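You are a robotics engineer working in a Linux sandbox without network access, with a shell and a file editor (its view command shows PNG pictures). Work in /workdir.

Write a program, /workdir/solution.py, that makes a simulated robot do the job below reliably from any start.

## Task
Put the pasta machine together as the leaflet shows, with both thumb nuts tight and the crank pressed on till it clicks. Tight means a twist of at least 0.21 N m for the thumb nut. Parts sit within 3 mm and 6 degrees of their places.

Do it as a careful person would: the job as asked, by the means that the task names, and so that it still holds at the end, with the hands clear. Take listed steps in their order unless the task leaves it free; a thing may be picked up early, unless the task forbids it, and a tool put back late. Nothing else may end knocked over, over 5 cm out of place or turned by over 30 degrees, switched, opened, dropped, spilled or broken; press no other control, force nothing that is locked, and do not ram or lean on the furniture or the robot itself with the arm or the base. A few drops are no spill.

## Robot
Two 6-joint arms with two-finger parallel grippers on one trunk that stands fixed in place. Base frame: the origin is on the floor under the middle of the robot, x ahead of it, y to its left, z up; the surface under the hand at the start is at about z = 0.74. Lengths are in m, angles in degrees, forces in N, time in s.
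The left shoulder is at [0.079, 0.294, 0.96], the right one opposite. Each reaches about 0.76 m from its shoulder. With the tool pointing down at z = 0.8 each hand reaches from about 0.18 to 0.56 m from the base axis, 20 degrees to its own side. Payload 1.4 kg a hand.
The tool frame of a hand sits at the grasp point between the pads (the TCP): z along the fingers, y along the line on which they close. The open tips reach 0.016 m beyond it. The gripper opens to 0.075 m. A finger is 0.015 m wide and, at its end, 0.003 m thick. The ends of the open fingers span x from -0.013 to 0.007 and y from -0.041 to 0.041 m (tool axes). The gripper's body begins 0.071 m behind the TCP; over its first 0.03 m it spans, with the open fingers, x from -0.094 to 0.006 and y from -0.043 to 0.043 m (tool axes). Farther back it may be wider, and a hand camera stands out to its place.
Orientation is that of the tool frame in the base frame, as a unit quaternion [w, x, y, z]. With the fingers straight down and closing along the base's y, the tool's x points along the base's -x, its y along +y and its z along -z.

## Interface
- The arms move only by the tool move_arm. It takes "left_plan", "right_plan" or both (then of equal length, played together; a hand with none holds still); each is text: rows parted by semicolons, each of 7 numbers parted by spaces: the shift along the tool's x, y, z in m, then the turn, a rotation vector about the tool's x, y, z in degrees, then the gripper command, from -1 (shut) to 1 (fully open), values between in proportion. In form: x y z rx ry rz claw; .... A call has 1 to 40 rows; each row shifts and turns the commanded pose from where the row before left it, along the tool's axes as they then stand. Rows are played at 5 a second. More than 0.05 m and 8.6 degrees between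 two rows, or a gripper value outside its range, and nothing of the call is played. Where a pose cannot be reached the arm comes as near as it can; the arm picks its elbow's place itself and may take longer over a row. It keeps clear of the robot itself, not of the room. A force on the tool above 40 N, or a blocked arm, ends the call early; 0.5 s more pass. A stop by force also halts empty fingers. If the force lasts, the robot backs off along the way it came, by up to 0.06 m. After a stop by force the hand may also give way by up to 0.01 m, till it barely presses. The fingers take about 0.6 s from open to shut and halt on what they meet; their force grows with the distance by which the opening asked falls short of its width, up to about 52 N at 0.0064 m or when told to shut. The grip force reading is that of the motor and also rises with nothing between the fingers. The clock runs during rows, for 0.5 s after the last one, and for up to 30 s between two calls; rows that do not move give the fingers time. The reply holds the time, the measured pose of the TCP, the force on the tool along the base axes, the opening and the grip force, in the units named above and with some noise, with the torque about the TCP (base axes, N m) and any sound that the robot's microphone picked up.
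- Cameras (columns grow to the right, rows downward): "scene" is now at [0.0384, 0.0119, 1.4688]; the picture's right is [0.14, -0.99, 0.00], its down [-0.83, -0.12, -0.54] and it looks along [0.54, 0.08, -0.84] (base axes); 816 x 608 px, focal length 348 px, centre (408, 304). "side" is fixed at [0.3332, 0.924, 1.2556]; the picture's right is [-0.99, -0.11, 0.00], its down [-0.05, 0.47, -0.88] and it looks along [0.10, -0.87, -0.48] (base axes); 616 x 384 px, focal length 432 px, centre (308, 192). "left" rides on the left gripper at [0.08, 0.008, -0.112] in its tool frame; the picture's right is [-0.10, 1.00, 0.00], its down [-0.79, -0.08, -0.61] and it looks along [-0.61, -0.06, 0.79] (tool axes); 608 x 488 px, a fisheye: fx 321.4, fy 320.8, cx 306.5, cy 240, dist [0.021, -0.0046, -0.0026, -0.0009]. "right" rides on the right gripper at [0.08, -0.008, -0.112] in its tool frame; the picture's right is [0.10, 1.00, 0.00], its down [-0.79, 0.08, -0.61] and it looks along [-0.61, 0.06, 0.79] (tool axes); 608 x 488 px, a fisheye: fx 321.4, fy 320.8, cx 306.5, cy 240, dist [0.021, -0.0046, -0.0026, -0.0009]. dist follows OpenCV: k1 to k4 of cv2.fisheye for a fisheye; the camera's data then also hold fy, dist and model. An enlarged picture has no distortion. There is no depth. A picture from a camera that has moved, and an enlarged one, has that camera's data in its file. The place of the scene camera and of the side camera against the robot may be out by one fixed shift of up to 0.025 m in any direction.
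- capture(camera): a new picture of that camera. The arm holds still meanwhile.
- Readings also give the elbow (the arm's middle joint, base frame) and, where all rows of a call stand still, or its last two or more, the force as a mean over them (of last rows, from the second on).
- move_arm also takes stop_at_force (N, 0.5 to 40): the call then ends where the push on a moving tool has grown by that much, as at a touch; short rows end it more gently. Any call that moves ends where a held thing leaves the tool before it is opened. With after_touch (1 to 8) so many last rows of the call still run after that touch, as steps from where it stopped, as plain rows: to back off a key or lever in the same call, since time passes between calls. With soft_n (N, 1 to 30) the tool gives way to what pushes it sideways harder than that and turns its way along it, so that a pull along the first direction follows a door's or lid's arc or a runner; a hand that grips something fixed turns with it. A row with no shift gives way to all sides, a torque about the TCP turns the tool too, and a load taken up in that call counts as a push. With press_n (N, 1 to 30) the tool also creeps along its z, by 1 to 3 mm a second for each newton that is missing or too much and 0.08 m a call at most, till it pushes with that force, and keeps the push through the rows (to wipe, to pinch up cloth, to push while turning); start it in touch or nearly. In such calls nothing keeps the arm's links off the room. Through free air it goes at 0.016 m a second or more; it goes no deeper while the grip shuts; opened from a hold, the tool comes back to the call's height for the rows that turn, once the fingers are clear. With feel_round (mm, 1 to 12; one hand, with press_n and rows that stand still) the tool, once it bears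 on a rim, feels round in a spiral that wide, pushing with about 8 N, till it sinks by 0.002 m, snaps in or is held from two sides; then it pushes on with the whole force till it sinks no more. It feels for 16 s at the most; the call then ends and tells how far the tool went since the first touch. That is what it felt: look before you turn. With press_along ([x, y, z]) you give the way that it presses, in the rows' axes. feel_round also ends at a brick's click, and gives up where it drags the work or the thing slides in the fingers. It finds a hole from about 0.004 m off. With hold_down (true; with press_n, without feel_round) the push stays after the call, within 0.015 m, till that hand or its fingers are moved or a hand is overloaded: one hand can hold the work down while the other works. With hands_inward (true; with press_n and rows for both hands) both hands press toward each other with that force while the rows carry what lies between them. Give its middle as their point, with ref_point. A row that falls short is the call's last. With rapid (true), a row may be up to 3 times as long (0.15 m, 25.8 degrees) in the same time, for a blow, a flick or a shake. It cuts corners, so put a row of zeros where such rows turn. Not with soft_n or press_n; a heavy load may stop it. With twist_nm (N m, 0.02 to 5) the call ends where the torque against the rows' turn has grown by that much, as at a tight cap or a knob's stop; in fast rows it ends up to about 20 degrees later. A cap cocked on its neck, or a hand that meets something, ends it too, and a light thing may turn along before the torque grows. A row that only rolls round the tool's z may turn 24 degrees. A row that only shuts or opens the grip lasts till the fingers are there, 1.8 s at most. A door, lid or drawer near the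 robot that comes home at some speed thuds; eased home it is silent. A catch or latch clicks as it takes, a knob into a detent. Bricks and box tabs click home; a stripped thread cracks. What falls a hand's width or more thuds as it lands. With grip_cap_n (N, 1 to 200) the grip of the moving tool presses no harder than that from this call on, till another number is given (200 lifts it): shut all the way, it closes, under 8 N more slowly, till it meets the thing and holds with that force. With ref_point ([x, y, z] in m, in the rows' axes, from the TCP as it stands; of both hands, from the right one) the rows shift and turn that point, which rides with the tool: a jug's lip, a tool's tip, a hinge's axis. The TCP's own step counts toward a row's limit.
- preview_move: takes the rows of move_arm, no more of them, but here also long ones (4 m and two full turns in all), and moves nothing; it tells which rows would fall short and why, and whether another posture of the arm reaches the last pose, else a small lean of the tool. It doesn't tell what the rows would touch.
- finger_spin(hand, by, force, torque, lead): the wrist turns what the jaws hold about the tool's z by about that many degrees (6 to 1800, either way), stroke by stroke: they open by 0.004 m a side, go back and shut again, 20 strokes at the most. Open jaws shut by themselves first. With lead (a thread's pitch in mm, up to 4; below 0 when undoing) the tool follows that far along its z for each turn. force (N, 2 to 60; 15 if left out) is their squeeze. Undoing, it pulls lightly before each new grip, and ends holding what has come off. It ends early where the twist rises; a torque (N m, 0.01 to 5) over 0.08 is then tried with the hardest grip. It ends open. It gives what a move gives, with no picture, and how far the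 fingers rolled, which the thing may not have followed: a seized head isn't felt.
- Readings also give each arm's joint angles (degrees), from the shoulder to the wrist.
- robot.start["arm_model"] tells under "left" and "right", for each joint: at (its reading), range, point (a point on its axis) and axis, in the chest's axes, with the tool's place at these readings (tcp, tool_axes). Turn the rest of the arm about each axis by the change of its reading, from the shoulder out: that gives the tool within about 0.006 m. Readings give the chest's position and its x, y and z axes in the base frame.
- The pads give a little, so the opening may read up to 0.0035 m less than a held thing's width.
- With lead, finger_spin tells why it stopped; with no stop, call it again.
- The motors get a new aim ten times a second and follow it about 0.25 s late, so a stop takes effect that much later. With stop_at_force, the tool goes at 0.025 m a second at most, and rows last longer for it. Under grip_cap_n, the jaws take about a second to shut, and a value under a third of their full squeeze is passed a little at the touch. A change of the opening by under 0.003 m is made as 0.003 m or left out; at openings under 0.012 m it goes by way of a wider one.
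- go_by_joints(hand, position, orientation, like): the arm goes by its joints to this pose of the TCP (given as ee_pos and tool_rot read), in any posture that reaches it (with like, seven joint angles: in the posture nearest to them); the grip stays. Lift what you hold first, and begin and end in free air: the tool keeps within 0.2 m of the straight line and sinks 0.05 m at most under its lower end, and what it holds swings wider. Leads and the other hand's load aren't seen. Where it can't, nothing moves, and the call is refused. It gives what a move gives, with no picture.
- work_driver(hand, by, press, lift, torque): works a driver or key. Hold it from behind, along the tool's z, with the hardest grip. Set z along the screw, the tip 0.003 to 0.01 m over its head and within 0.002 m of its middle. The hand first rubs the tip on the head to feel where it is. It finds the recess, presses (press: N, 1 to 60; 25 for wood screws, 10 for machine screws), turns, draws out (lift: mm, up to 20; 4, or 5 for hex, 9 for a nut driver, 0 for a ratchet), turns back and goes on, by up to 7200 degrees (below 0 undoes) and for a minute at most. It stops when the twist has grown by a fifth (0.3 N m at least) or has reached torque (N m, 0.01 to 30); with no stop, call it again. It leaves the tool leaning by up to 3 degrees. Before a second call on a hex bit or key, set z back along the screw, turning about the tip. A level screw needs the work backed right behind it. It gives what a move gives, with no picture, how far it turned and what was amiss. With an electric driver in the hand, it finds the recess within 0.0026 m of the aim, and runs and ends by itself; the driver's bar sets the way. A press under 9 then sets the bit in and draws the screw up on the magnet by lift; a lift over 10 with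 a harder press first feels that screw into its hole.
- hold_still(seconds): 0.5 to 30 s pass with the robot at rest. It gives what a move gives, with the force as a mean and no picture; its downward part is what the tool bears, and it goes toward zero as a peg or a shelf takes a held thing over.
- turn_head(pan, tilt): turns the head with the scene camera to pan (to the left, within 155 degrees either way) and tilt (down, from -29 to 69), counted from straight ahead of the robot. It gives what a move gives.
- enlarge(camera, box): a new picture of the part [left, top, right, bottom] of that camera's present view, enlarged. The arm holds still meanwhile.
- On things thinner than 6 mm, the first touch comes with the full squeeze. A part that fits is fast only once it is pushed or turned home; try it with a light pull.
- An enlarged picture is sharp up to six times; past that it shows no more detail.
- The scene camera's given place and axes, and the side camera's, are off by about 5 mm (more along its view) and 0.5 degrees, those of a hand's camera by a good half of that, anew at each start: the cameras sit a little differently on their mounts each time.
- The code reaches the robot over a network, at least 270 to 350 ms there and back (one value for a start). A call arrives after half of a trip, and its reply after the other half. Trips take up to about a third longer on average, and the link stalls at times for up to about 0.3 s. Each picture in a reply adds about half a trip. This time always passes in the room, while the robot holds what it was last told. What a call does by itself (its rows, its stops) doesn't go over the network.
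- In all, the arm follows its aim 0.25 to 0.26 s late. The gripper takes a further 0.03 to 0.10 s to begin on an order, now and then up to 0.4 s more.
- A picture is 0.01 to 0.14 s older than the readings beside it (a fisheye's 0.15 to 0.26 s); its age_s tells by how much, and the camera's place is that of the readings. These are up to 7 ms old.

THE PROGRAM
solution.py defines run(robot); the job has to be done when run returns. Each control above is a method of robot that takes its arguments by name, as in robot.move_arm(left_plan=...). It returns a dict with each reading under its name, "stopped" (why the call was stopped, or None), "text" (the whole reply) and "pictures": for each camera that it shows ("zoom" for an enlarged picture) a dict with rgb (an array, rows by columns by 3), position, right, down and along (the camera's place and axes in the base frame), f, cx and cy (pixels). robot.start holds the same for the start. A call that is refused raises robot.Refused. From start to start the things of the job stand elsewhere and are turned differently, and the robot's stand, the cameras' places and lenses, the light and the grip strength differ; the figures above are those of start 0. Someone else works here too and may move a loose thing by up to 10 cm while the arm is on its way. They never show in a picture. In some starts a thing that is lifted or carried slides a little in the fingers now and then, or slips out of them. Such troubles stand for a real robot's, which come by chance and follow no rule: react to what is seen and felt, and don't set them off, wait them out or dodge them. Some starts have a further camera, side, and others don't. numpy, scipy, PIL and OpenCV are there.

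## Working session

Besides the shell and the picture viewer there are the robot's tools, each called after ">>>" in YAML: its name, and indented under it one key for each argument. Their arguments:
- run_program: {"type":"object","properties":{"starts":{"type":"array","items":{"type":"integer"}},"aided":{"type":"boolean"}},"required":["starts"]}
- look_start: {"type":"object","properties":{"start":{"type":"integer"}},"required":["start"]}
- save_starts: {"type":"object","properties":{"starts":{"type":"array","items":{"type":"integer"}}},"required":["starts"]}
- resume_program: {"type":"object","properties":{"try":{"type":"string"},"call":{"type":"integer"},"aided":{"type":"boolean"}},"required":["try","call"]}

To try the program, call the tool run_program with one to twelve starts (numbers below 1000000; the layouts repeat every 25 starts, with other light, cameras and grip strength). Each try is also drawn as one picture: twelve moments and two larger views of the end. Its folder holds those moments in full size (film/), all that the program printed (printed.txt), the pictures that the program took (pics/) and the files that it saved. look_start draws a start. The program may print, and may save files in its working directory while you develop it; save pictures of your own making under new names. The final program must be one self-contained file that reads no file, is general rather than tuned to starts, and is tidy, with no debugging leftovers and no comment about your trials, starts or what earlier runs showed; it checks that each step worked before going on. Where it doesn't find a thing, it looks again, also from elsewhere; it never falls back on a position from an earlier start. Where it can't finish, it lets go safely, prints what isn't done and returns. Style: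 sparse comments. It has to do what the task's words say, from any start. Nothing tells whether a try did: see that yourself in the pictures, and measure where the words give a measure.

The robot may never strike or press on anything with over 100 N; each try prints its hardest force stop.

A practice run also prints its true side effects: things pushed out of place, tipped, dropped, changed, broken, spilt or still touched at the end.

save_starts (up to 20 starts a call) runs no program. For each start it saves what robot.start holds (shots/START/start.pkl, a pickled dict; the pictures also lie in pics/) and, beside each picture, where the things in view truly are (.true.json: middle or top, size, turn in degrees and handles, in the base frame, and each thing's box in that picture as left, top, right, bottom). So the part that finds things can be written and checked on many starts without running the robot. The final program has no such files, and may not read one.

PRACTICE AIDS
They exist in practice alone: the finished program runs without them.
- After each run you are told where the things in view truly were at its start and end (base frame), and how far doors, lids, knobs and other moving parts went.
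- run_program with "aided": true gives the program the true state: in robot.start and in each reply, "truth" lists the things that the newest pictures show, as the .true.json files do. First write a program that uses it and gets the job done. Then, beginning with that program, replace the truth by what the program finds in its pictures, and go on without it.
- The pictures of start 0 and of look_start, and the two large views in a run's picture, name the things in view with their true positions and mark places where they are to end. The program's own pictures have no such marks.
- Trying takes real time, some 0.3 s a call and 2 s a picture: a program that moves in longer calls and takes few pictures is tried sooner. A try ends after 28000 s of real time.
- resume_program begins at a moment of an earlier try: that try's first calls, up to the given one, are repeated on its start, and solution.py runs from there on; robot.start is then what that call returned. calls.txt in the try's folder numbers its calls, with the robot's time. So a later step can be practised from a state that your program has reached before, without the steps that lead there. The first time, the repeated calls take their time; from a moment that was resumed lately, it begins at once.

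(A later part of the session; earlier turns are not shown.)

```bash
cd /workdir; ls; wc -l src/*.py
```

```text
data
dev
pics
py
runs
shots
solution.py
src
start0
tmp
   102 src/00_math.py
   196 src/10_shape.py
   117 src/15_parts.py
   286 src/20_vision.py
   228 src/25_search.py
    71 src/30_kin.py
    71 src/35_hand.py
   237 src/40_arm.py
   258 src/50_scene.py
    96 src/60_grips.py
   286 src/65_plan.py
   130 src/67_stand.py
   233 src/70_moves.py
   325 src/75_hands.py
   361 src/80_fit.py
   189 src/90_job.py
  3186 total
```

```bash
cd /workdir; cat src/90_job.py
```

```text
# ---------------------------------------------------------------- the job

class Job(Fitter):
    def __init__(self, robot):
        super().__init__(robot)
        self.steps, self.surveyed, self.placed, self.recovered, self.clearings = rated_steps(), False, False, 0, 0
        self.gears = [seat for seat in itertools.chain(*self.steps) if seat.kind.name == "gear"]

    def open_seats(self):
        return [[seat for seat in step if not seat.fast] for step in self.steps if not all(seat.fast for seat in step)]

    def empty_seats(self):
        return [seat for step in self.steps for seat in step if seat.part is None]

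    def place_frame(self):
        """Slides the frame to where the hands can best reach the empty seats; a nut that would roll off is moved first."""
        for _ in range(8):
            slides = Slides(self.scene, self.arms)
            leg = next(slides.legs(slides.best(self.empty_seats())), None)
            if leg is None:
                break
            swept = np.vstack([apply(M, FRAME.corners[FRAME.corners[:, 2] < MM]) for M in leg[2]])
            shaky = [part for part in self.scene.loose(KINDS["nut"])
                     if unsteady(part.kind, part.pose) and np.linalg.norm(swept - part.middle, axis=1).min() < 0.08]
            if shaky and self.clearings < 4:
                self.clearings += 1
                if self.lay_aside(shaky[0], swept):
                    continue
            self.pull(*leg)
            mark(self, "pulled")  #dev
        self.placed = True

    def goal(self, seat, part):
        """The ways to hold a part before its seat, with regard to what stands round the frame."""
        scene = self.scene
        options, away = seat.options.moved(scene.frame), scene.frame[:3, :3] @ seat.run_up
        around = [*scene.fixtures, *(other.body for other in scene.loose() if other is not part)]
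        points = gather(around, apply(scene.frame, seat.pose[:3, 3]), 0, 0.27, scene.cloth)
        room = np.minimum(*(clearance(shift(k * away) @ options.tools, options.widths, options.widths, points) for k in (0, 1)))
        options.costs = options.costs + room_costs(room, 8 * MM) + scene.shunned(options.tools)
        if seat.kind.name != "crank":
            return options.rate(self.arms, away)
        points = scene.points(apply(scene.frame, seat.pose[:3, 3]), part)
        free = [[lowered(arm, options.tools, options.parts, tilt, 1, points)[1] for tilt in TILTS] for arm in self.arms]
        return options.rate(self.arms, away, 5 * ~np.any(free, 1))

    def carry(self, part, start, leg, seat=None, goal=None):
        arm, option = self.arms[leg.hold[0]], start.best(leg.hold)
        tool = start.tools[option]
        try:
            self.take(arm, part, leg.hold[1], tool, start.parts[option])
            mark(self, "taken")  #dev
            onward = leg.depot or goal
            option = onward.best(leg.hold)
            tool = onward.tools[option]
            self.lay(arm, onward.parts[option]) if leg.depot else self.mount(arm, seat, option)
        except Trouble:
            self.scene.failures.append(tool)
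            raise
        mark(self, "laid" if leg.depot else seat.label)  #dev

    def advance(self, seats):
        """Takes the part that has the least choice of these seats, and fits it or lays it down on its way there."""
        scene, plans = self.scene, []
        for part in scene.loose():
            goals = [(seat, self.goal(seat, part)) for seat in seats if seat.kind is part.kind]
            if goals:
                start = takings(scene, self.arms, part)
                costs = np.array([(start.holds + goal.holds).min() for _, goal in goals])
                choice = -1 if scene.on_machine(*part.body) else min(np.sum(costs < RELAY + 3), 3)
                plans.append(((choice, costs.min()), part, start, goals))
        plans.sort(key=lambda plan: plan[0])
        for _, part, start, goals in plans:
            raking = part.doubts > 2 and not part.kind.round and best_rake(scene, self.arms, part)
            if raking:
                return self.rake(*raking)
            leg = first_leg(scene, self.arms, part, start.holds, np.min([goal.holds for _, goal in goals], 0))
            if np.isfinite(leg.cost):
                seat, goal = min(goals, key=lambda entry: entry[1].holds[leg.hold])
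                note("plan", seat.label, part.middle, leg.cost, leg.hold, leg.depot is not None)  #dev
                return self.carry(part, start, leg, seat, goal)
        for _, part, _, _ in plans:
            if not part.checked:
                return self.examine(part)
        for _, part, start, _ in plans:
            if not np.isfinite(start.holds.min()) and self.free(part):
                return
        unseen = [seat.kind for seat in seats if not scene.loose(seat.kind)]
        if unseen:
            return self.hunt(unseen[0])
        self.placed = False
        for _, part, _, _ in plans:
            part.checked = False
        raise Trouble(f"no way to fit the {seats[0].label}")

    def lay_aside(self, part, avoid):
        """Lays a part down away from some places, if there is a way to."""
        start, seats = takings(self.scene, self.arms, part), [seat for seat in self.empty_seats() if seat.kind is part.kind]
        goal, fitting = np.min([self.goal(seat, part).holds for seat in seats], 0), seats[0].options.index
        goal[:, fitting] = np.minimum(goal[:, fitting], RELAY)
        leg = leg_aside(self.scene, self.arms, part, start.holds, goal, avoid)
        note("aside", part.kind.name, leg.cost, leg.hold)  #dev
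        if np.isfinite(leg.cost):
            self.carry(part, start, leg)
        return np.isfinite(leg.cost)

    def free(self, part):
        """Lays another part aside that keeps the hands from this one, or else drags this one within their reach."""
        scene = self.scene
        for other in sorted(scene.loose(), key=lambda other: norm(other.middle - part.middle))[1:5]:
            without = copy.copy(scene)
            without.parts = [p for p in scene.parts if p is not other]
            if np.isfinite(takings(without, self.arms, part).holds.min()) and self.lay_aside(other, [part.middle]):
                return True
        raking = best_rake(scene, self.arms, part)
        if raking:
            self.rake(*raking)
        return bool(raking)

    def recover(self, kind):
        """Makes sure where a dropped part has gone, so that nothing else is fitted on top of it."""
        scene, self.recovered = self.scene, len(self.scene.dropped)
        for part in scene.loose(kind):
            try:
                if not part.checked and (part.merit < 0.35 or scene.on_machine(*part.body)):
                    self.examine(part)
            except Trouble:
                scene.parts.remove(part)
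        if sum(part.kind is kind for part in scene.parts) < PARTS[kind.name]:
            self.hunt(kind)

    def proceed(self):
        """Does the next thing that the state of the job asks for."""
        seats = self.open_seats()[0]
        slack = [seat for seat in seats if seat.part]
        for arm in self.arms:
            if arm.load:
                return self.put_back(arm)
        if not self.surveyed:
            self.survey()
            self.surveyed = True
        for arm in self.arms:
            if not arm.calibrated:
                self.calibrate(arm)
                mark(self, "calibrated")  #dev
        if self.recovered < len(self.scene.dropped):
            self.recover(self.scene.dropped[-1])
        elif not self.placed:
            self.place_frame()
        elif self.gears and any(seat.kind.name == "guard" for seat in seats):
            self.nudge(self.gears.pop())
        elif not slack:
            self.advance(seats)
        elif slack[0].kind.name == "nut":
            self.tighten(slack[0])
            mark(self, "tightened")  #dev
        else:
            self.press(slack[0])

    def assemble(self):
        setbacks, left = 0, None
        while self.open_seats() and setbacks < 12:
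            try:
                self.proceed()
            except Exception as trouble:
                print(f"Setback: {trouble}.")
                note("SETBACK", trouble if isinstance(trouble, Trouble) else __import__("traceback").format_exc())  #dev
                setbacks += 4 if isinstance(trouble, Lost) else 1
                self.surveyed &= isinstance(trouble, Misjudged)
            if left != sum(map(len, self.open_seats())):
                setbacks, left = 0, sum(map(len, self.open_seats()))

    def retire(self):
        """Lays down what is held and takes the hands away."""
        for arm in self.arms:
            for action in (self.put_back, self.put_back, self.set_down, self.park):
                try:
                    if arm.load or action == self.park:
                        action(arm)
                except Exception as trouble:
                    print(f"Setback: {trouble}.")


def run(robot):
    job = Job(robot)
    job.assemble()
    job.retire()
    undone = [seat.label for seat in itertools.chain(*job.open_seats())]
    print("Not done: " + ", ".join(undone) + "." if undone else "The pasta machine is assembled.")
```

```bash
cd /workdir; cat src/75_hands.py; grep -n "def unsteady" -A8 src/*.py
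```

```text
# ---------------------------------------------------------------- taking, laying down, and sliding the frame

Load = namedtuple("Load", "part pose width grip origin")


def padded(shape, M, margin):
    return apply(M, shape.corners + margin * np.sign(shape.corners - shape.middle))


def in_view(view, shape, M, near, others):
    """How much of a shape's outline, as the bodies near it leave it, is not hidden by the others too."""
    return len(outline(view, shape, M, near + others).points) / max(len(outline(view, shape, M, near).points), 1)


def spiral(number, normal=Z):
    """Points of an even spiral in the plane through y across a normal."""
    return np.sqrt(number) * (np.cross(normal, Y) * np.cos(2.4 * number) + Y * np.sin(2.4 * number))


class Handler(Mover):
    def neighbours(self, part, radius=0.16):
        return [(shape, M) for shape, M in self.scene.bodies(part)
                if shape.bound.distance(apply(inv(M), [part.middle]))[0] < radius]

    def spot(self, arm, part):
        """Looks at a loose part from the hand, corrects its pose, and tells whether it was there."""
        kind, shape, scene = part.kind, part.kind.shape, self.scene
        view, hand = arm.look(padded(shape, part.pose, 0.012))
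        others = [hand, *self.neighbours(part)]
        self.balance(arm, view, [part.body, *others])
        lowest = apply(part.pose, shape.skin())[:, 2].min() - kind.lift
        floor, rise = ((lambda xy: lowest), 6) if scene.on_machine(*part.body) else (scene.floor, 2)
        found = refine(view, shape, part.pose, (12, 12, rise, 6, 6, 8), others, 0.018, enough=0.55)
        merit, M = merit_of(view, shape, found, others), found.pose
        pixel = view.pixels(apply(M, shape.middle))[0]
        for enough, tilt, slanted, margin in ((0.7, 8, False, 0.07), (0.5, 15, True, 0.12)):
            if merit < enough:
                rival, N = identify(view, kind, pixel, floor, others, tilt, slanted, 1.5 * rise)
                merit, M = (rival, N) if rival > merit + margin else (merit, M)
        show("spot", view, [(shape, M)], others, kind.name, merit, found.support, (apply(M, shape.middle) - part.middle) / MM, gap(kind.nearest(M, part.pose), part.pose)[1])  #dev
        there = merit > kind.least and not (merit < 0.45 and mistaken(view, kind, merit, M, floor, others))
        part.checked = there and merit > kind.least + 0.12
        if there:
            ray = apply(M, shape.middle) - view.pose[:3, 3]
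            part.pose, part.merit = shift(ray * scene.gap_under(kind, M) / -4 / ray[2]) @ kind.nearest(M, part.pose), merit
        if not part.checked:
            scene.phantoms.append((kind, part.middle))
        return there

    def examine(self, part):
        """Takes a close look at a loose part from where it is best seen."""
        points = apply(part.pose, part.kind.shape.corners) * (1, 1, 0) + (0, 0, part.middle[2])
        arm, _ = self.vantage(points + 3 * MM * unit(points - part.middle), np.ones(len(points)))
        if arm and not self.spot(arm, part):
            raise Trouble(f"the {part.kind.name} is not where it was seen")
        part.checked = True

    def scan(self, arm, kind, points):
        """The parts of a kind that a hand's camera shows round some points; unclear ones get a look from elsewhere."""
        scene = self.scene
        view, hand = arm.look(points)
        self.balance(arm, view, [hand, *scene.bodies()])
        hints = scene.strays(view, kind, [hand]) if norm(points.mean(0) - scene.frame[:3, 3]) < 0.2 else []
        found = search(view, kind, 1, circle(points.mean(0), 0.15), scene.floor, [hand, *scene.bodies()], 8, hints)
        found = [Part(kind, M, merit) for merit, M in found[:2] if merit > 0.7 * kind.least]
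        show("hunt", view, [part.body for part in found], [hand], kind.name, points.mean(0), [part.merit for part in found])  #dev
        for part in [part for part in found if self.spot(arm, part)]:
            first = part.merit
            with suppress(Trouble):
                if first < kind.least + 0.3:
                    self.examine(part)
                part.merit += (first - part.merit) / 3
                yield part

    def hunt(self, kind):
        """Looks for a part with the hands' cameras, first where the head's view is blocked."""
        scene, doubtful = self.scene, []
        cells = grid_over(scene.region, 0.025)
        cells = np.c_[cells, scene.floor(cells) + 0.01][within(scene.region, cells)]
        cells[FRAME.distance(apply(inv(scene.frame), cells)) < 0, 2] += 0.012
        needs = (1.06 - in_sight(scene.bodies(), scene.eye[:3, 3], cells)) * np.exp(-18 * scene.remoteness(kind, cells))
        needs *= in_sight(scene.bodies(), np.r_[scene.region.mean(0), 9], cells)
        near = np.linalg.norm(cells[:, None] - cells, axis=2) < 0.13
        for _ in range(20):
            patch, arm, seen = np.flatnonzero(near[np.argmax(near @ needs)] * needs), None, False
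            with suppress(Trouble):
                arm, seen = self.vantage(cells[patch], needs[patch])
            needs[patch] *= np.where(seen, 0.01, 0.3)
            for part in self.scan(arm, kind, cells[patch]) if arm else ():
                if part.merit > kind.least + 0.14:
                    return scene.parts.append(part)
                doubtful.append(part)
        if not doubtful:
            raise Lost(f"no {kind.name} was found")
        scene.parts.append(max(doubtful, key=lambda part: part.merit * scene.trust(kind, part.pose)))

    def rake(self, arm, part, T, stroke):
        """Drags a part along the table with the shut finger tips on its top."""
        self.scene.failures.append(T)
        part.doubts = 0
        arm.set_opening(0)
        self.travel(arm, self.backed(arm, T, 0.04 * Z, 0), 3 * MM)
        arm.go(shift(0.01 * Z) @ T, 1.5 * MM)
        arm.touch(T, -Z, 3 * MM)
        start = arm.pose
        arm.bear(arm.q, -RAKING * Z)
        path = arm.straight(shift(stroke) @ start, 5 * MM, start)
        stopped = arm.follow(path, [[(RAKING * (0.4 * unit(stroke) - Z), TIP)]] * len(path))
        note("raked", stopped, (start - T)[:3, 3] / MM, stroke / MM, (arm.pose - start)[:3, 3] / MM, arm.value("ft_force"))  #dev
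        part.pose = shift((arm.pose - start)[:3, 3] * (1, 1, 0)) @ part.pose
        self.ease(arm, Z)
        self.examine(part)

    def ease(self, arm, away):
        arm.follow(np.linspace(arm.command - arm.sag, arm.q, 5)[1:])
        self.withdraw(arm, 0.035 * away)

    def adapted(self, arm, part, grip, T, planned):
        """The tool pose for a grip on a part that was thought to lie at another pose, and the part's pose for that grip."""
        options, like = takings(self.scene, [arm], part), part.kind.nearest(part.pose, planned)
        apart = np.linalg.norm((options.tools - T)[:, :3, :3], axis=(1, 2))
        near = (options.index == grip) & (apart < 0.6) & (np.linalg.norm((options.tools - T)[:, :3, 3], axis=1) < 0.02)
        costs = np.where(near, options.rated[0] + 4 * apart, np.inf)
        if np.isfinite(costs.min(initial=np.inf)):
            return options.tools[costs.argmin()], options.parts[costs.argmin()]
        change, width = apply(like @ inv(planned), T[:3, 3]) - T[:3, 3], options.grips.widths[grip]
        tips = extremes((shift(change) @ T)[None], width + TAKE_GAP)[0]
        rise = max((self.scene.floor(tips) - tips[:, 2]).max() + self.scene.gap_under(part.kind, like) + MM, 0)
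        tools = shift(change + rise * Z) @ T @ np.array([UPRIGHT, shift(-0.022 * Z)])
        room = clearance(tools, width, width + TAKE_GAP, self.scene.points(part.middle, part)).min()
        if norm(change) < 0.012 and rise < 4 * MM and gap(like, planned)[1] < 6 and room > 0 and arm.solve(tools)[1].min() > 1:
            note("tolerated", change / MM, rise / MM, room / MM)  #dev
            return tools[0], like
        part.doubts += 1
        raise Misjudged(f"the {part.kind.name} lies otherwise than planned for")

    def take(self, arm, part, grip, T, like):
        """Looks at a part that should lie like this, takes it by the grip of this number near the tool pose T, and lifts it."""
        width = GRIPS[part.kind.name].widths[grip]
        arm.claw = 1.0
        self.travel(arm, self.backed(arm, T, -STAND_OFF * T[:3, 2], width + TAKE_GAP), 4 * MM)
        if not self.spot(arm, part):
            raise Trouble(f"the {part.kind.name} is not where it was seen")
        T, like = self.adapted(arm, part, grip, T, like)
        openings = np.minimum(width + TAKE_GAP + np.arange(0, 15, 2) * MM, FULL_GAP)
        tools, skin = np.array([T] * len(openings)), apply(part.pose, part.kind.shape.skin(2 * MM))
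        rooms = [clearance(tools, openings, openings, points) for points in (skin, self.scene.points(part.middle, part))]
        arm.set_opening(openings[np.argmax(np.minimum(np.min(rooms, 0), 6 * MM))])
        arm.go(T @ shift(-0.022 * Z), 1.5 * MM)
        self.grasp(arm, part, T, width)
        part.pose, tool = like, arm.pose
        held = self.squared(inv(tool) @ like, inv(GRIPS[part.kind.name].tools[grip]))
        arm.load = Load(part, held, arm.opening, grip, like)
        self.withdraw(arm, LIFT * Z, 4 * MM)
        note("lifted", arm.opening / MM, arm.sag, arm.value("ft_force"))  #dev
        self.study_load(arm, first=True)
        M, skin = tool @ arm.load.pose, part.kind.shape.skin()
        arm.load = arm.load._replace(origin=shift(Z * (apply(like, skin)[:, 2].min() - apply(M, skin)[:, 2].min())) @ M)
        if angle(arm.load.pose[:3, 2], held[:3, 2]) > 120:
            arm.load = arm.load._replace(grip=GRIPS[part.kind.name].nearest(part.kind.turns @ inv(arm.load.pose)))
            raise Misjudged(f"the {part.kind.name} is the other way up")

    def grasp(self, arm, part, T, width):
        arm.go(T, 1.2 * MM, 0.008)
        note("at grip", untwist(inv(T) @ arm.pose)[:3] / MM, arm.sag)  #dev
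        arm.grip(0)
        note("gripped", arm.opening / MM, width / MM, untwist(inv(T) @ arm.pose)[:3] / MM)  #dev
        if not -5 * MM < arm.opening - width < 2.5 * MM:
            part.checked = False
            self.let_go(arm, width + TAKE_GAP)
            raise Trouble(f"the {part.kind.name} was not gripped")

    @staticmethod
    def squared(held, planned):
        """A part's pose in the hand, once the fingers have turned and centred it."""
        M = swing(held[:3, :3] @ planned[1, :3], Y) @ held
        return shift(-apply(M, inv(planned)[:3, 3])[1] * Y) @ M

    def check_load(self, arm):
        part = arm.load.part
        if arm.opening < arm.load.width - 3.5 * MM:
            arm.load = None
            self.scene.lose(part)
            raise Trouble(f"the {part.kind.name} has slipped out of the hand")
        part.pose = arm.pose @ arm.load.pose

    def study_load(self, arm, view=None, bodies=(), first=False):
        """Measures how the part sits in the hand; its distance counts for less where it is partly hidden."""
        self.check_load(arm)
        part, held = arm.load[:2]
        shape, hand = part.kind.shape, [(hand_shape(arm.opening), UPRIGHT)]
        view = view or arm.look(padded(shape, arm.pose @ held, 5 * MM))[0]
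        view, others = view.placed(inv(arm.pose) @ view.pose), [(other, inv(arm.pose) @ M) for other, M in bodies]
        found = fit(view, shape, held, np.repeat([0.4, 0.7], 3), hand + others, 0.4 * MM)
        refit = partial(refine, view, shape, spread=(3, 1, 3, 2, 6, 2), others=hand + others, reach=6 * MM, blur=MM)
        if first or found.support < 0.6:
            moved = refit(held, enough=0.55)
            found = moved if first or moved.support * moved.length > 1.3 * found.support * found.length + 3 else found
        if part.kind.name == "keeper" and found.support < 0.55:
            starts = [found.pose, *(turn(Y, degrees, 0.01 * Z) @ held for degrees in (-20, -10, 10, 20))]
            for moved in map(refit, starts + [found.pose @ turn(Y, 180, shape.middle)] * first):
                found = moved if moved.support > found.support + 0.08 and moved.length > 0.8 * found.length else found
        M, middle, share = part.kind.nearest(found.pose, held), apply(held, shape.middle), in_view(view, shape, held, hand, others)
        change, ray = apply(M, shape.middle) - middle, unit(middle - view.pose[:3, 3])
        trust = 1 if first else share ** 2 if norm(np.cross(change, ray)) > 1.5 * MM else share ** 4 / 2
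        show("held", view, [(shape, found.pose)], hand + others, part.kind.name, found.support, change / MM, np.degrees(logm(M @ inv(held))), share, trust)  #dev
        if found.support > 0.25:
            arm.load = arm.load._replace(pose=shift((min(trust, 1) - 1) * (change @ ray) * ray) @ M)
        self.check_load(arm)

    def let_go(self, arm, opening, back=0.045):
        """Opens the hand and draws it back."""
        if arm.load:
            arm.load.part.pose = arm.pose @ arm.load.pose
        arm.load = None
        arm.grip(opening)
        self.withdraw(arm, -back * arm.pose[:3, 2])

    def lay(self, arm, M):
        """Lays the held part down at the pose M, or a little beside it if it comes to rest too high there."""
        part, lowest = arm.load.part, 7 * MM
        self.travel(arm, self.backed(arm, M @ inv(arm.load.pose), LIFT * Z, arm.opening))
        self.study_load(arm)
        for misses in range(9):
            N = shift(1.6 * MM * spiral(misses % 6)) @ M
            T = N @ inv(arm.load.pose)
            arm.go(shift(8 * MM * Z) @ T, 1.5 * MM, 0.012)
            arm.touch(T, -Z, 4 * MM)
            self.check_load(arm)
            height = (arm.pose - T)[2, 3]
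            note("laid", misses, (arm.pose - T)[:3, 3] / MM)  #dev
            if height < (3 if part.kind.round else 5 + misses) * MM or (misses > 3 and height < lowest + MM):
                self.let_go(arm, arm.load.width + TAKE_GAP, STAND_OFF)
                part.pose = N
                return
            lowest = min(lowest, height)
        self.withdraw(arm, LIFT * Z)
        raise Trouble(f"the {part.kind.name} does not come to rest")

    def choose_spot(self, arm):
        """Chooses a bare spot to put the held part back on."""
        part, _, _, grip, origin = arm.load
        holds = np.full((len(self.arms), len(GRIPS[part.kind.name].costs)), np.inf)
        holds[self.arms.index(arm), grip] = 0
        leg = leg_aside(self.scene, self.arms, part, holds, holds, [origin[:3, 3]])
        if np.isfinite(leg.cost):
            arm.load = arm.load._replace(origin=leg.depot.parts[leg.depot.best(leg.hold)])

    def put_back(self, arm):
        """Lays the held part down where it was taken from, unless that was on the machine or has failed."""
        self.check_load(arm)
        if self.scene.on_machine(arm.load.part.kind.shape, arm.load.origin):
            self.choose_spot(arm)
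        try:
            self.lay(arm, arm.load.origin)
        except Trouble:
            if arm.load:
                self.choose_spot(arm)
            raise

    def set_down(self, arm):
        """Lowers the held part until it rests on something, and lets go."""
        T = arm.pose
        while T[2, 3] > TABLE_Z and (arm.pose - T)[2, 3] < 5 * MM and arm.solve(shift(-0.01 * Z) @ T)[1] > 1:
            T = shift(-0.01 * Z) @ T
            arm.follow(arm.joints([T]))
        self.let_go(arm, arm.load.width + TAKE_GAP)

    def check_frame(self, arm, reach=0.02):
        """Corrects the frame's pose by a picture from the hand."""
        view, hand = arm.look(padded(FRAME, self.scene.frame, 0))
        found = self.sight(arm, view, hand, reach)
        show("frame", view, [(FRAME, found.pose)], [hand], found.support, gap(found.pose, self.scene.frame))  #dev
        if found.support < 0.3:
            raise Trouble("the frame is not where it was")
        self.scene.set_frame(found.pose)

    def pull(self, arm, hold, poses):
        """Grips a side plate and slides the frame through some poses."""
        scene = self.scene
        arm.claw = 1.0
        T = scene.frame @ hold
        self.travel(arm, self.backed(arm, T, 0.085 * Z, 0.034))
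        self.check_frame(arm)
        T = scene.frame @ hold
        arm.set_opening(0.034)
        arm.go(shift(0.04 * Z) @ T, 3 * MM)
        arm.go(T, 2 * MM)
        arm.grip(0)
        try:
            if not 7 * MM < arm.opening < 15 * MM:
                raise Trouble("the frame was not gripped")
            self.drag(arm, poses, np.array([-np.sign(hold[0, 3]) * FRAME.hi[0], 0, 0]))
        finally:
            arm.follow([arm.q] * 2)
            arm.grip(0.034)
            self.withdraw(arm, 0.07 * Z)
        self.locate_frame()

    def drag(self, arm, poses, heel):
        """Takes most of the weight off the gripped side, so that the frame slides on its far edge, the heel."""
        scene, held = self.scene, inv(arm.pose) @ self.scene.frame
        poses = [blend(poses[max(i - 1, 0)], poses[i + 1], 0.5) for i in range(1, len(poses) - 1)] + [poses[-1]]
        lift, pull, done, still = 11.0, 5.0, 0, 0
        for _ in range(2 * len(poses) + 6):
            chunk, before = np.array(poses[done:done + 3]), scene.frame
            moves = np.diff([apply(M, heel) for M in (before, *chunk)], axis=0)
            forces = [[(lift * Z, np.zeros(3)), (pull * move / max(norm(move), 0.01), apply(held, heel))] for move in moves]
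            stopped = arm.follow(arm.joints(chunk @ inv(held)), forces)
            yaw = turn(Z, heading(arm.pose[:3, 1]) - heading(inv(held)[:3, 1]))
            scene.set_frame(shift(arm.pose[:3, 3]) @ yaw @ shift(-inv(held)[:3, 3]))
            rise = arm.pose[2, 3] - TABLE_Z - inv(held)[2, 3]
            lag = (apply(chunk[-1], heel) - apply(scene.frame, heel)) @ unit(moves[-1])
            distance, degrees = gap(scene.frame, chunk[-1])
            note("pulled", done, len(poses), distance / MM, degrees, rise / MM, lag / MM, lift, pull, arm.opening / MM, arm.value("ft_force"), stopped)  #dev
            still = still + 1 if norm(apply(before, heel) - apply(scene.frame, heel)) < MM else 0
            if stopped or distance > 0.07 or still > 4:
                break
            lift = np.clip(lift + np.clip((3 * MM - rise) * 300, -2, 1), 5, 14)
            pull = np.clip(pull + 100 * lag, 2, 9)
            if done + 3 >= len(poses) and distance < 0.012 and degrees < 5:
                return
            done = min(done + (3 if distance < 0.025 and degrees < 15 else 2 if distance < 0.04 else 0), len(poses) - 1)
        if gap(scene.frame, poses[-1])[0] > 0.02:
            raise Trouble("the frame sticks")
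src/65_plan.py:204:def unsteady(kind, R):
src/65_plan.py-205-    """What a way to lie costs because the part may roll off or topple."""
src/65_plan.py-206-    if kind.round and angle(R[:3, :3] @ kind.axis, Z) % 179 > 1:
src/65_plan.py-207-        return 12
src/65_plan.py-208-    return 1.5 * (kind.name == "block" and R[2, 2] > 0.9) + 6 * (kind.name == "keeper" and abs(R[2, 1]) > 0.9)
src/65_plan.py-209-
src/65_plan.py-210-
src/65_plan.py-211-Leg = namedtuple("Leg", "cost hold depot")
src/65_plan.py-212-
```

```bash
cd /workdir; cat src/50_scene.py
```

```text
# ---------------------------------------------------------------- what is where

PARTS = {"guard": 1, "grooved roller": 2, "feed table": 1, "keeper": 2, "drive roller": 1, "smooth roller": 1,
         "block": 4, "gear": 4, "crank": 1, "nut": 2}
FRAME, STAND = SHAPES["frame"], (SHAPES["stand"], np.eye(4))


class Part:
    """A part at a pose, checked if a hand's camera gave it; once it is fitted, seat is its pose in the frame."""

    def __init__(self, kind, M, merit=1.0):
        self.kind, self.pose, self.merit, self.checked, self.seat, self.doubts = kind, M, merit, False, None, 0

    @property
    def body(self):
        return self.kind.shape, self.pose

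    @property
    def middle(self):
        return apply(self.pose, self.kind.shape.middle)


def circle(centre, radius):
    return centre[:2] + radius * spin(2, np.arange(0, 360, 15))[:, :2, 0]


def within(ring, points):
    """Whether points lie in a convex polygon that runs anticlockwise."""
    inward = (np.roll(ring, -1, 0) - ring) @ [[0, 1], [-1, 0]]
    return np.all(points[..., :2] @ inward.T > (ring * inward).sum(1), axis=-1)


def levelled(M):
    return pose(turn(Z, heading(M[:3, 0])), (*M[:2, 3], TABLE_Z))


def in_sight(bodies, eye, points):
    return trace(bodies, eye, unit(points - eye))[0] > np.linalg.norm(points - eye, axis=1)


def grid_over(points, step):
    """The points of a level grid over the extent of some others."""
    return np.stack(np.meshgrid(*map(np.arange, points.min(0)[:2], points.max(0)[:2], [step] * 2)), -1).reshape(-1, 2)


def stitch(link, points, zoom=4):
    """One sharp picture from the head of all that lies between some points, made of enlarged tiles."""
    picture = link.picture("scene")
    size, pixels = np.array(picture["rgb"].shape[1::-1]), View(picture).pixels(points)
    low, high = np.maximum(pixels.min(0), 0).astype(int), np.minimum(pixels.max(0), size).astype(int)
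    image = cv2.resize(picture["rgb"][low[1]:high[1], low[0]:high[0]], None, fx=zoom, fy=zoom)
    whole = {"rgb": image, "f": zoom * picture["f"], "cx": zoom * (picture["cx"] - low[0]),
             "cy": zoom * (picture["cy"] - low[1]), **{k: picture[k] for k in ("position", "right", "down", "along")}}
    base, cuts = image.copy(), [np.linspace(a, b, int(np.ceil((b - a) * 3.6 / n)) + 1) for a, b, n in zip(low, high, size)]
    for (left, right), (top, bottom) in itertools.product(*(zip(c, c[1:]) for c in cuts)):
        tile = link.picture("scene", np.clip([left - 1, top - 1, right + 1, bottom + 1], 0, np.tile(size, 2)))
        k = whole["f"] / tile["f"]
        A = np.c_[k * np.eye(2), [whole[c] - 0.5 - k * (tile[c] - 0.5) for c in ("cx", "cy")]]
        under = cv2.warpAffine(base, A, tile["rgb"].shape[1::-1], flags=cv2.WARP_INVERSE_MAP, borderMode=cv2.BORDER_REPLICATE)
        gain = np.median(((under[::4, ::4] + 1.0) / (tile["rgb"][::4, ::4] + 1.0)).reshape(-1, 3), 0)
        cv2.warpAffine(np.uint8(np.clip(tile["rgb"] * gain, 0, 255)), A, image.shape[1::-1], image,
                       cv2.INTER_LINEAR, cv2.BORDER_TRANSPARENT)
    return whole


class Scene:
    def __init__(self):
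        self.frame, self.eye, self.white, self.bench, self.region = [None] * 5
        self.mats, self.fixtures, self.parts, self.phantoms, self.failures = [], [STAND], [], [], []
        self.cloth, self.bare, self.cradles, self.dropped = np.zeros((0, 3)), None, [], []

    def floor(self, xy, inset=0.0):
        xy = np.asarray(xy)[..., :2]
        on = [np.all(np.abs((xy - M[:2, 3]) @ M[:2, :2]) < SHAPES["mat"].hi[:2] - inset, axis=-1) for M in self.mats]
        return np.where(np.any(on, axis=0), MAT_Z, TABLE_Z)

    def gap_under(self, kind, M):
        """How far a part seems to lie above what it rests on, if the arm's own error can account for that."""
        skin = apply(M, kind.shape.skin())
        height = (skin[:, 2] - self.floor(skin, 4 * MM)).min()
        height -= kind.lift * (height > kind.lift - 4.5 * MM)
        return height * (-8 * MM < height < 5 * MM)

    def set_frame(self, F):
        self.frame = levelled(F)
        for part in self.fitted():
            part.pose = self.frame @ part.seat

    def fitted(self):
        return [part for part in self.parts if part.seat is not None]

    def machine(self, F, without=None):
        """The frame with the parts that sit squarely in it as one shape, and the other fitted parts as bodies."""
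        parts = [part for part in self.fitted() if part is not without]
        square = [part for part in parts if part.kind.name not in ("gear", "nut", "crank")]
        solids = [Moved(solid, part.seat[:3, 3]) for part in square for solid in part.kind.shape.solids]
        return Shape(FRAME.solids + solids), [(part.kind.shape, F @ part.seat) for part in parts if part not in square]

    def assembly(self):
        return [(FRAME, self.frame), *(part.body for part in self.fitted())]

    def on_machine(self, shape, M):
        return distance_to(self.assembly(), apply(M, shape.skin())) < 5 * MM

    def lose(self, part):
        self.parts.remove(part)
        self.dropped.append(part.kind)

    def strays(self, view, kind, others):
        """The pose, if any, at which a picture shows a dropped part on the machine."""
        merit, M = perched(view, kind, self.assembly(), others) if kind in self.dropped else (0, None)
        return [M] if merit > 0.2 else []

    def loose(self, kind=None):
        return [part for part in self.parts if part.seat is None and kind in (None, part.kind)]

    def bodies(self, *without):
        frame = [] if self.frame is None else [(FRAME, self.frame)]
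        return [*frame, *self.fixtures, *(part.body for part in self.parts if part not in without)]

    def points(self, centre, *without, near=0.075, far=0.32):
        """Points on everything round a place: dense near it, sparse farther off."""
        return gather(self.bodies(*without), centre, near, far, self.cloth)

    def shunned(self, tools):
        """The cost of tool poses for being like ones that have failed."""
        costs = np.zeros(len(tools))
        for T in self.failures:
            apart = np.linalg.norm((tools - T)[:, :3] * [1, 1, 1, 25], axis=(1, 2))
            costs += 6 * (1 - ramp(apart, 0.2, 0.9))
        return costs

    def find_bench(self, picture):
        """Finds the frame, the leaflet and the mats in a picture from the head."""
        view = View(picture)
        centre = view.on_plane(view.centre, MAT_Z)[0, :2]
        view.white = self.white = mat_colour(view, centre, [STAND])
        frames = search(view, KINDS["frame"], 1, circle(centre, 0.6), lambda xy: TABLE_Z, [STAND], 2)
        if not frames or frames[0][0] < 0.25:
            return False
        self.frame, self.fixtures = levelled(frames[0][1]), [STAND]
        leaflets = search(view, KINDS["leaflet"], 1, circle(2 * centre, 0.7), lambda xy: TABLE_Z, self.bodies(), 2)
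        self.fixtures += [(SHAPES["leaflet"], M) for merit, M in leaflets[:1] if merit > 0.4]
        mats = find_mats(view, self.frame[:2, 3], self.bodies())
        self.mats = sorted((M for _, M in mats), key=lambda M: heading(M[:3, 3]))
        self.bench = turn(Z, heading(self.mats[1][:3, 3] - self.mats[0][:3, 3]) - 90)
        self.region = self.outline((0.06, 0.15), 0.15)
        return min(score for score, _ in mats) > 0.55

    def outline(self, before, beyond):
        """The rectangle round both mats, widened on its near and right sides and on the other two."""
        corners = np.vstack([apply(inv(self.bench) @ M, SHAPES["mat"].corners) for M in self.mats])[:, :2]
        (x0, y0), (x1, y1) = corners.min(0) - before, corners.max(0) + beyond
        return np.array([(x0, y0), (x1, y0), (x1, y1), (x0, y1)]) @ self.bench[:2, :2].T

    def level(self, view):
        """Sets the head camera right by the frame, which stands flat on the table, and by the robot's own stand."""
        found = refine(view, FRAME, self.frame, (15, 15, 15, 1, 1, 2), self.fixtures, 0.02, 4 * MM).pose
        eye = levelled(found) @ inv(found) @ view.pose
        stand = refine(view.placed(eye), *STAND, (12, 12, 1, 0.2, 0.2, 0.5), (), 0.025, 4 * MM)
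        back = shift(-stand.pose[0, 3] * X * (stand.support > 0.7 and stand.length > 15))
        self.frame, self.eye = back @ levelled(found), back @ eye
        right = view.placed(self.eye)

        def carried(shape, M, blur):
            M = pose(M, right.on_plane(view.pixels(M[:3, 3]), TABLE_Z)[0])
            return fit(right, shape, M, (4, 4, 0.3, 0.2, 0.2, 1), [STAND, (FRAME, self.frame)], blur).pose

        self.mats = [levelled(carried(SHAPES["mat"], M, 3 * MM)) for M in self.mats]
        self.fixtures[1:] = [(shape, carried(shape, M, 5 * MM)) for shape, M in self.fixtures[1:]]

    def read(self, view, arms):
        """Finds the frame and the loose parts anew in a sharp picture from the head."""
        if self.eye is None:
            self.level(view)
        view, before, self.parts = view.placed(self.eye), self.loose(), self.fitted()
        self.sight_frame(view)
        for name, count in PARTS.items():
            known = [part for part in before if part.kind.name == name]
            self.parts += [part for part in known if part.checked and self.unmoved(view, part, arms)]
            count -= sum(part.kind.name == name for part in self.parts)
            if count > 0:
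                self.collect(view, KINDS[name], count, arms, [part.pose for part in known if part not in self.parts])
        self.map_table(view, arms)
        self.cradles = self.cradles or [(part.kind, part.pose) for part in self.parts if part.kind.lift]
        show_survey(self, view)  #dev

    def unmoved(self, view, part, others):
        """Whether a picture shows a part where it was, or cannot show that place."""
        known = [*self.bodies(), *others]
        shown = in_sight(known, view.pose[:3, 3], apply(part.pose, part.kind.shape.skin()))
        return shown.mean() < 0.6 or seen_again(view, *part.body, known)[1] is part.pose

    def sight_frame(self, view):
        machine, others = self.machine(self.frame)
        found = refine(view, machine, self.frame, (20, 20, 0.5, 0.2, 0.2, 8), self.fixtures + others, 0.03, 4 * MM)
        if found.support < 0.35:
            frames = search(view, KINDS["frame"], 1, self.region, lambda xy: TABLE_Z, self.fixtures, 1)
            found = found._replace(pose=frames[0][1]) if frames and frames[0][0] > 0.2 else found
        self.set_frame(found.pose)

    def collect(self, view, kind, count, others, hints):
        """Adds the best finds of a kind; the more often they have proved false, the clearer they must be."""
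        hints = hints + self.strays(view, kind, others)
        found = search(view, kind, count, self.region, self.floor, [*self.bodies(), *others], 8, hints, partial(self.trust, kind))
        least = min(0.17 + 0.04 * sum(kind is other for other, _ in self.phantoms), 0.29)
        self.parts += [Part(kind, M, merit) for merit, M in found[:count] if merit > least]

    def remoteness(self, kind, points):
        """How far points lie from the mats, or from the frame if such a part has been dropped."""
        places = [(SHAPES["mat"], M) for M in self.mats] + [(FRAME, self.frame)] * (kind in self.dropped)
        return np.min([shape.bound.distance(apply(inv(M), points)) for shape, M in places], 0).clip(0)

    def trust(self, kind, M):
        """A find counts for less far from the mats, and where a hand has looked for it in vain."""
        middle = apply(M, kind.shape.middle)
        vain = sum(kind is other and norm(middle - place) < 0.015 for other, place in self.phantoms)
        return (1 - 0.25 * ramp(self.remoteness(kind, [middle])[0], 0.03, 0.15)) * 0.5 ** vain * plausibility(kind.shape, M) ** 2

    def map_table(self, view, arms):
        """Notes where the cloth lies, and where the table is bare and level."""
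        grain, small = 2 * MM, view.halved(2)
        points, colours, seen = plan_view(small, self.region.mean(0), 0.7, grain, self.bodies() + arms)
        inside = [within(ring, points) for ring in (self.outline((0, 0.35), 0.3), self.outline((-0.005, 0.04), 0.04))]
        logs = np.log(colours / view.white + 0.1)
        blue = (seen & inside[0] & (logs[..., 2] - logs[..., 0] > 0.4))[::4, ::4]
        self.cloth = np.vstack([points[::4, ::4][blue] + height * Z for height in (0.005, 0.025)])
        busy = np.abs(cv2.GaussianBlur(logs, (0, 0), 0.8) - cv2.GaussianBlur(logs, (0, 0), 4)).max(2) > 0.13
        step = cv2.morphologyEx(np.float32(self.floor(points)), cv2.MORPH_GRADIENT, np.ones((3, 3))) > MM
        self.bare = (seen & inside[1] & ~busy & ~step, points[0, 0, :2], grain)

    def bare_room(self, without, avoid):
        """A function that tells how far points lie inside the bare stretches of the table."""
        bare, origin, grain = self.bare

        def cells(xy):
            return tuple(np.clip((xy[..., :2] - origin) / grain + 0.5, 0, len(bare) - 1).astype(int).T[::-1])

        bare = np.uint8(bare)
        bare[cells(gather([body for body in self.bodies(without) if body is not STAND], self.frame[:3, 3], 0, 1))] = 0
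        margin = apply(self.frame, Box((-150, 150), (-115, 115), (0, 1), RED).skin(3 * MM))
        bare[cells(margin)] = 0
        for place in avoid:
            cv2.circle(bare, [int(v) for v in cells(place)[::-1]], int(0.12 / grain), 0, -1)
        room = cv2.distanceTransform(bare, cv2.DIST_L2, 5) * grain
        return lambda xy: room[cells(xy)].T


def gather(bodies, centre, near, far, extra=np.zeros((0, 3))):
    found = [extra[np.linalg.norm(extra - centre, axis=1) < far]]
    for shape, M in bodies:
        distance = shape.bound.distance(apply(inv(M), [centre]))[0]
        for spacing, low, high in ((3 * MM, 0, near), (10 * MM, near, far)):
            if distance < high:
                points = apply(M, shape.skin(spacing * (1 + (shape.size > 0.4))))
                distances = np.linalg.norm(points - centre, axis=1)
                found.append(points[(distances >= low) & (distances < high) & (points[:, 2] > TABLE_Z + MM)])
    return np.vstack(found)
```

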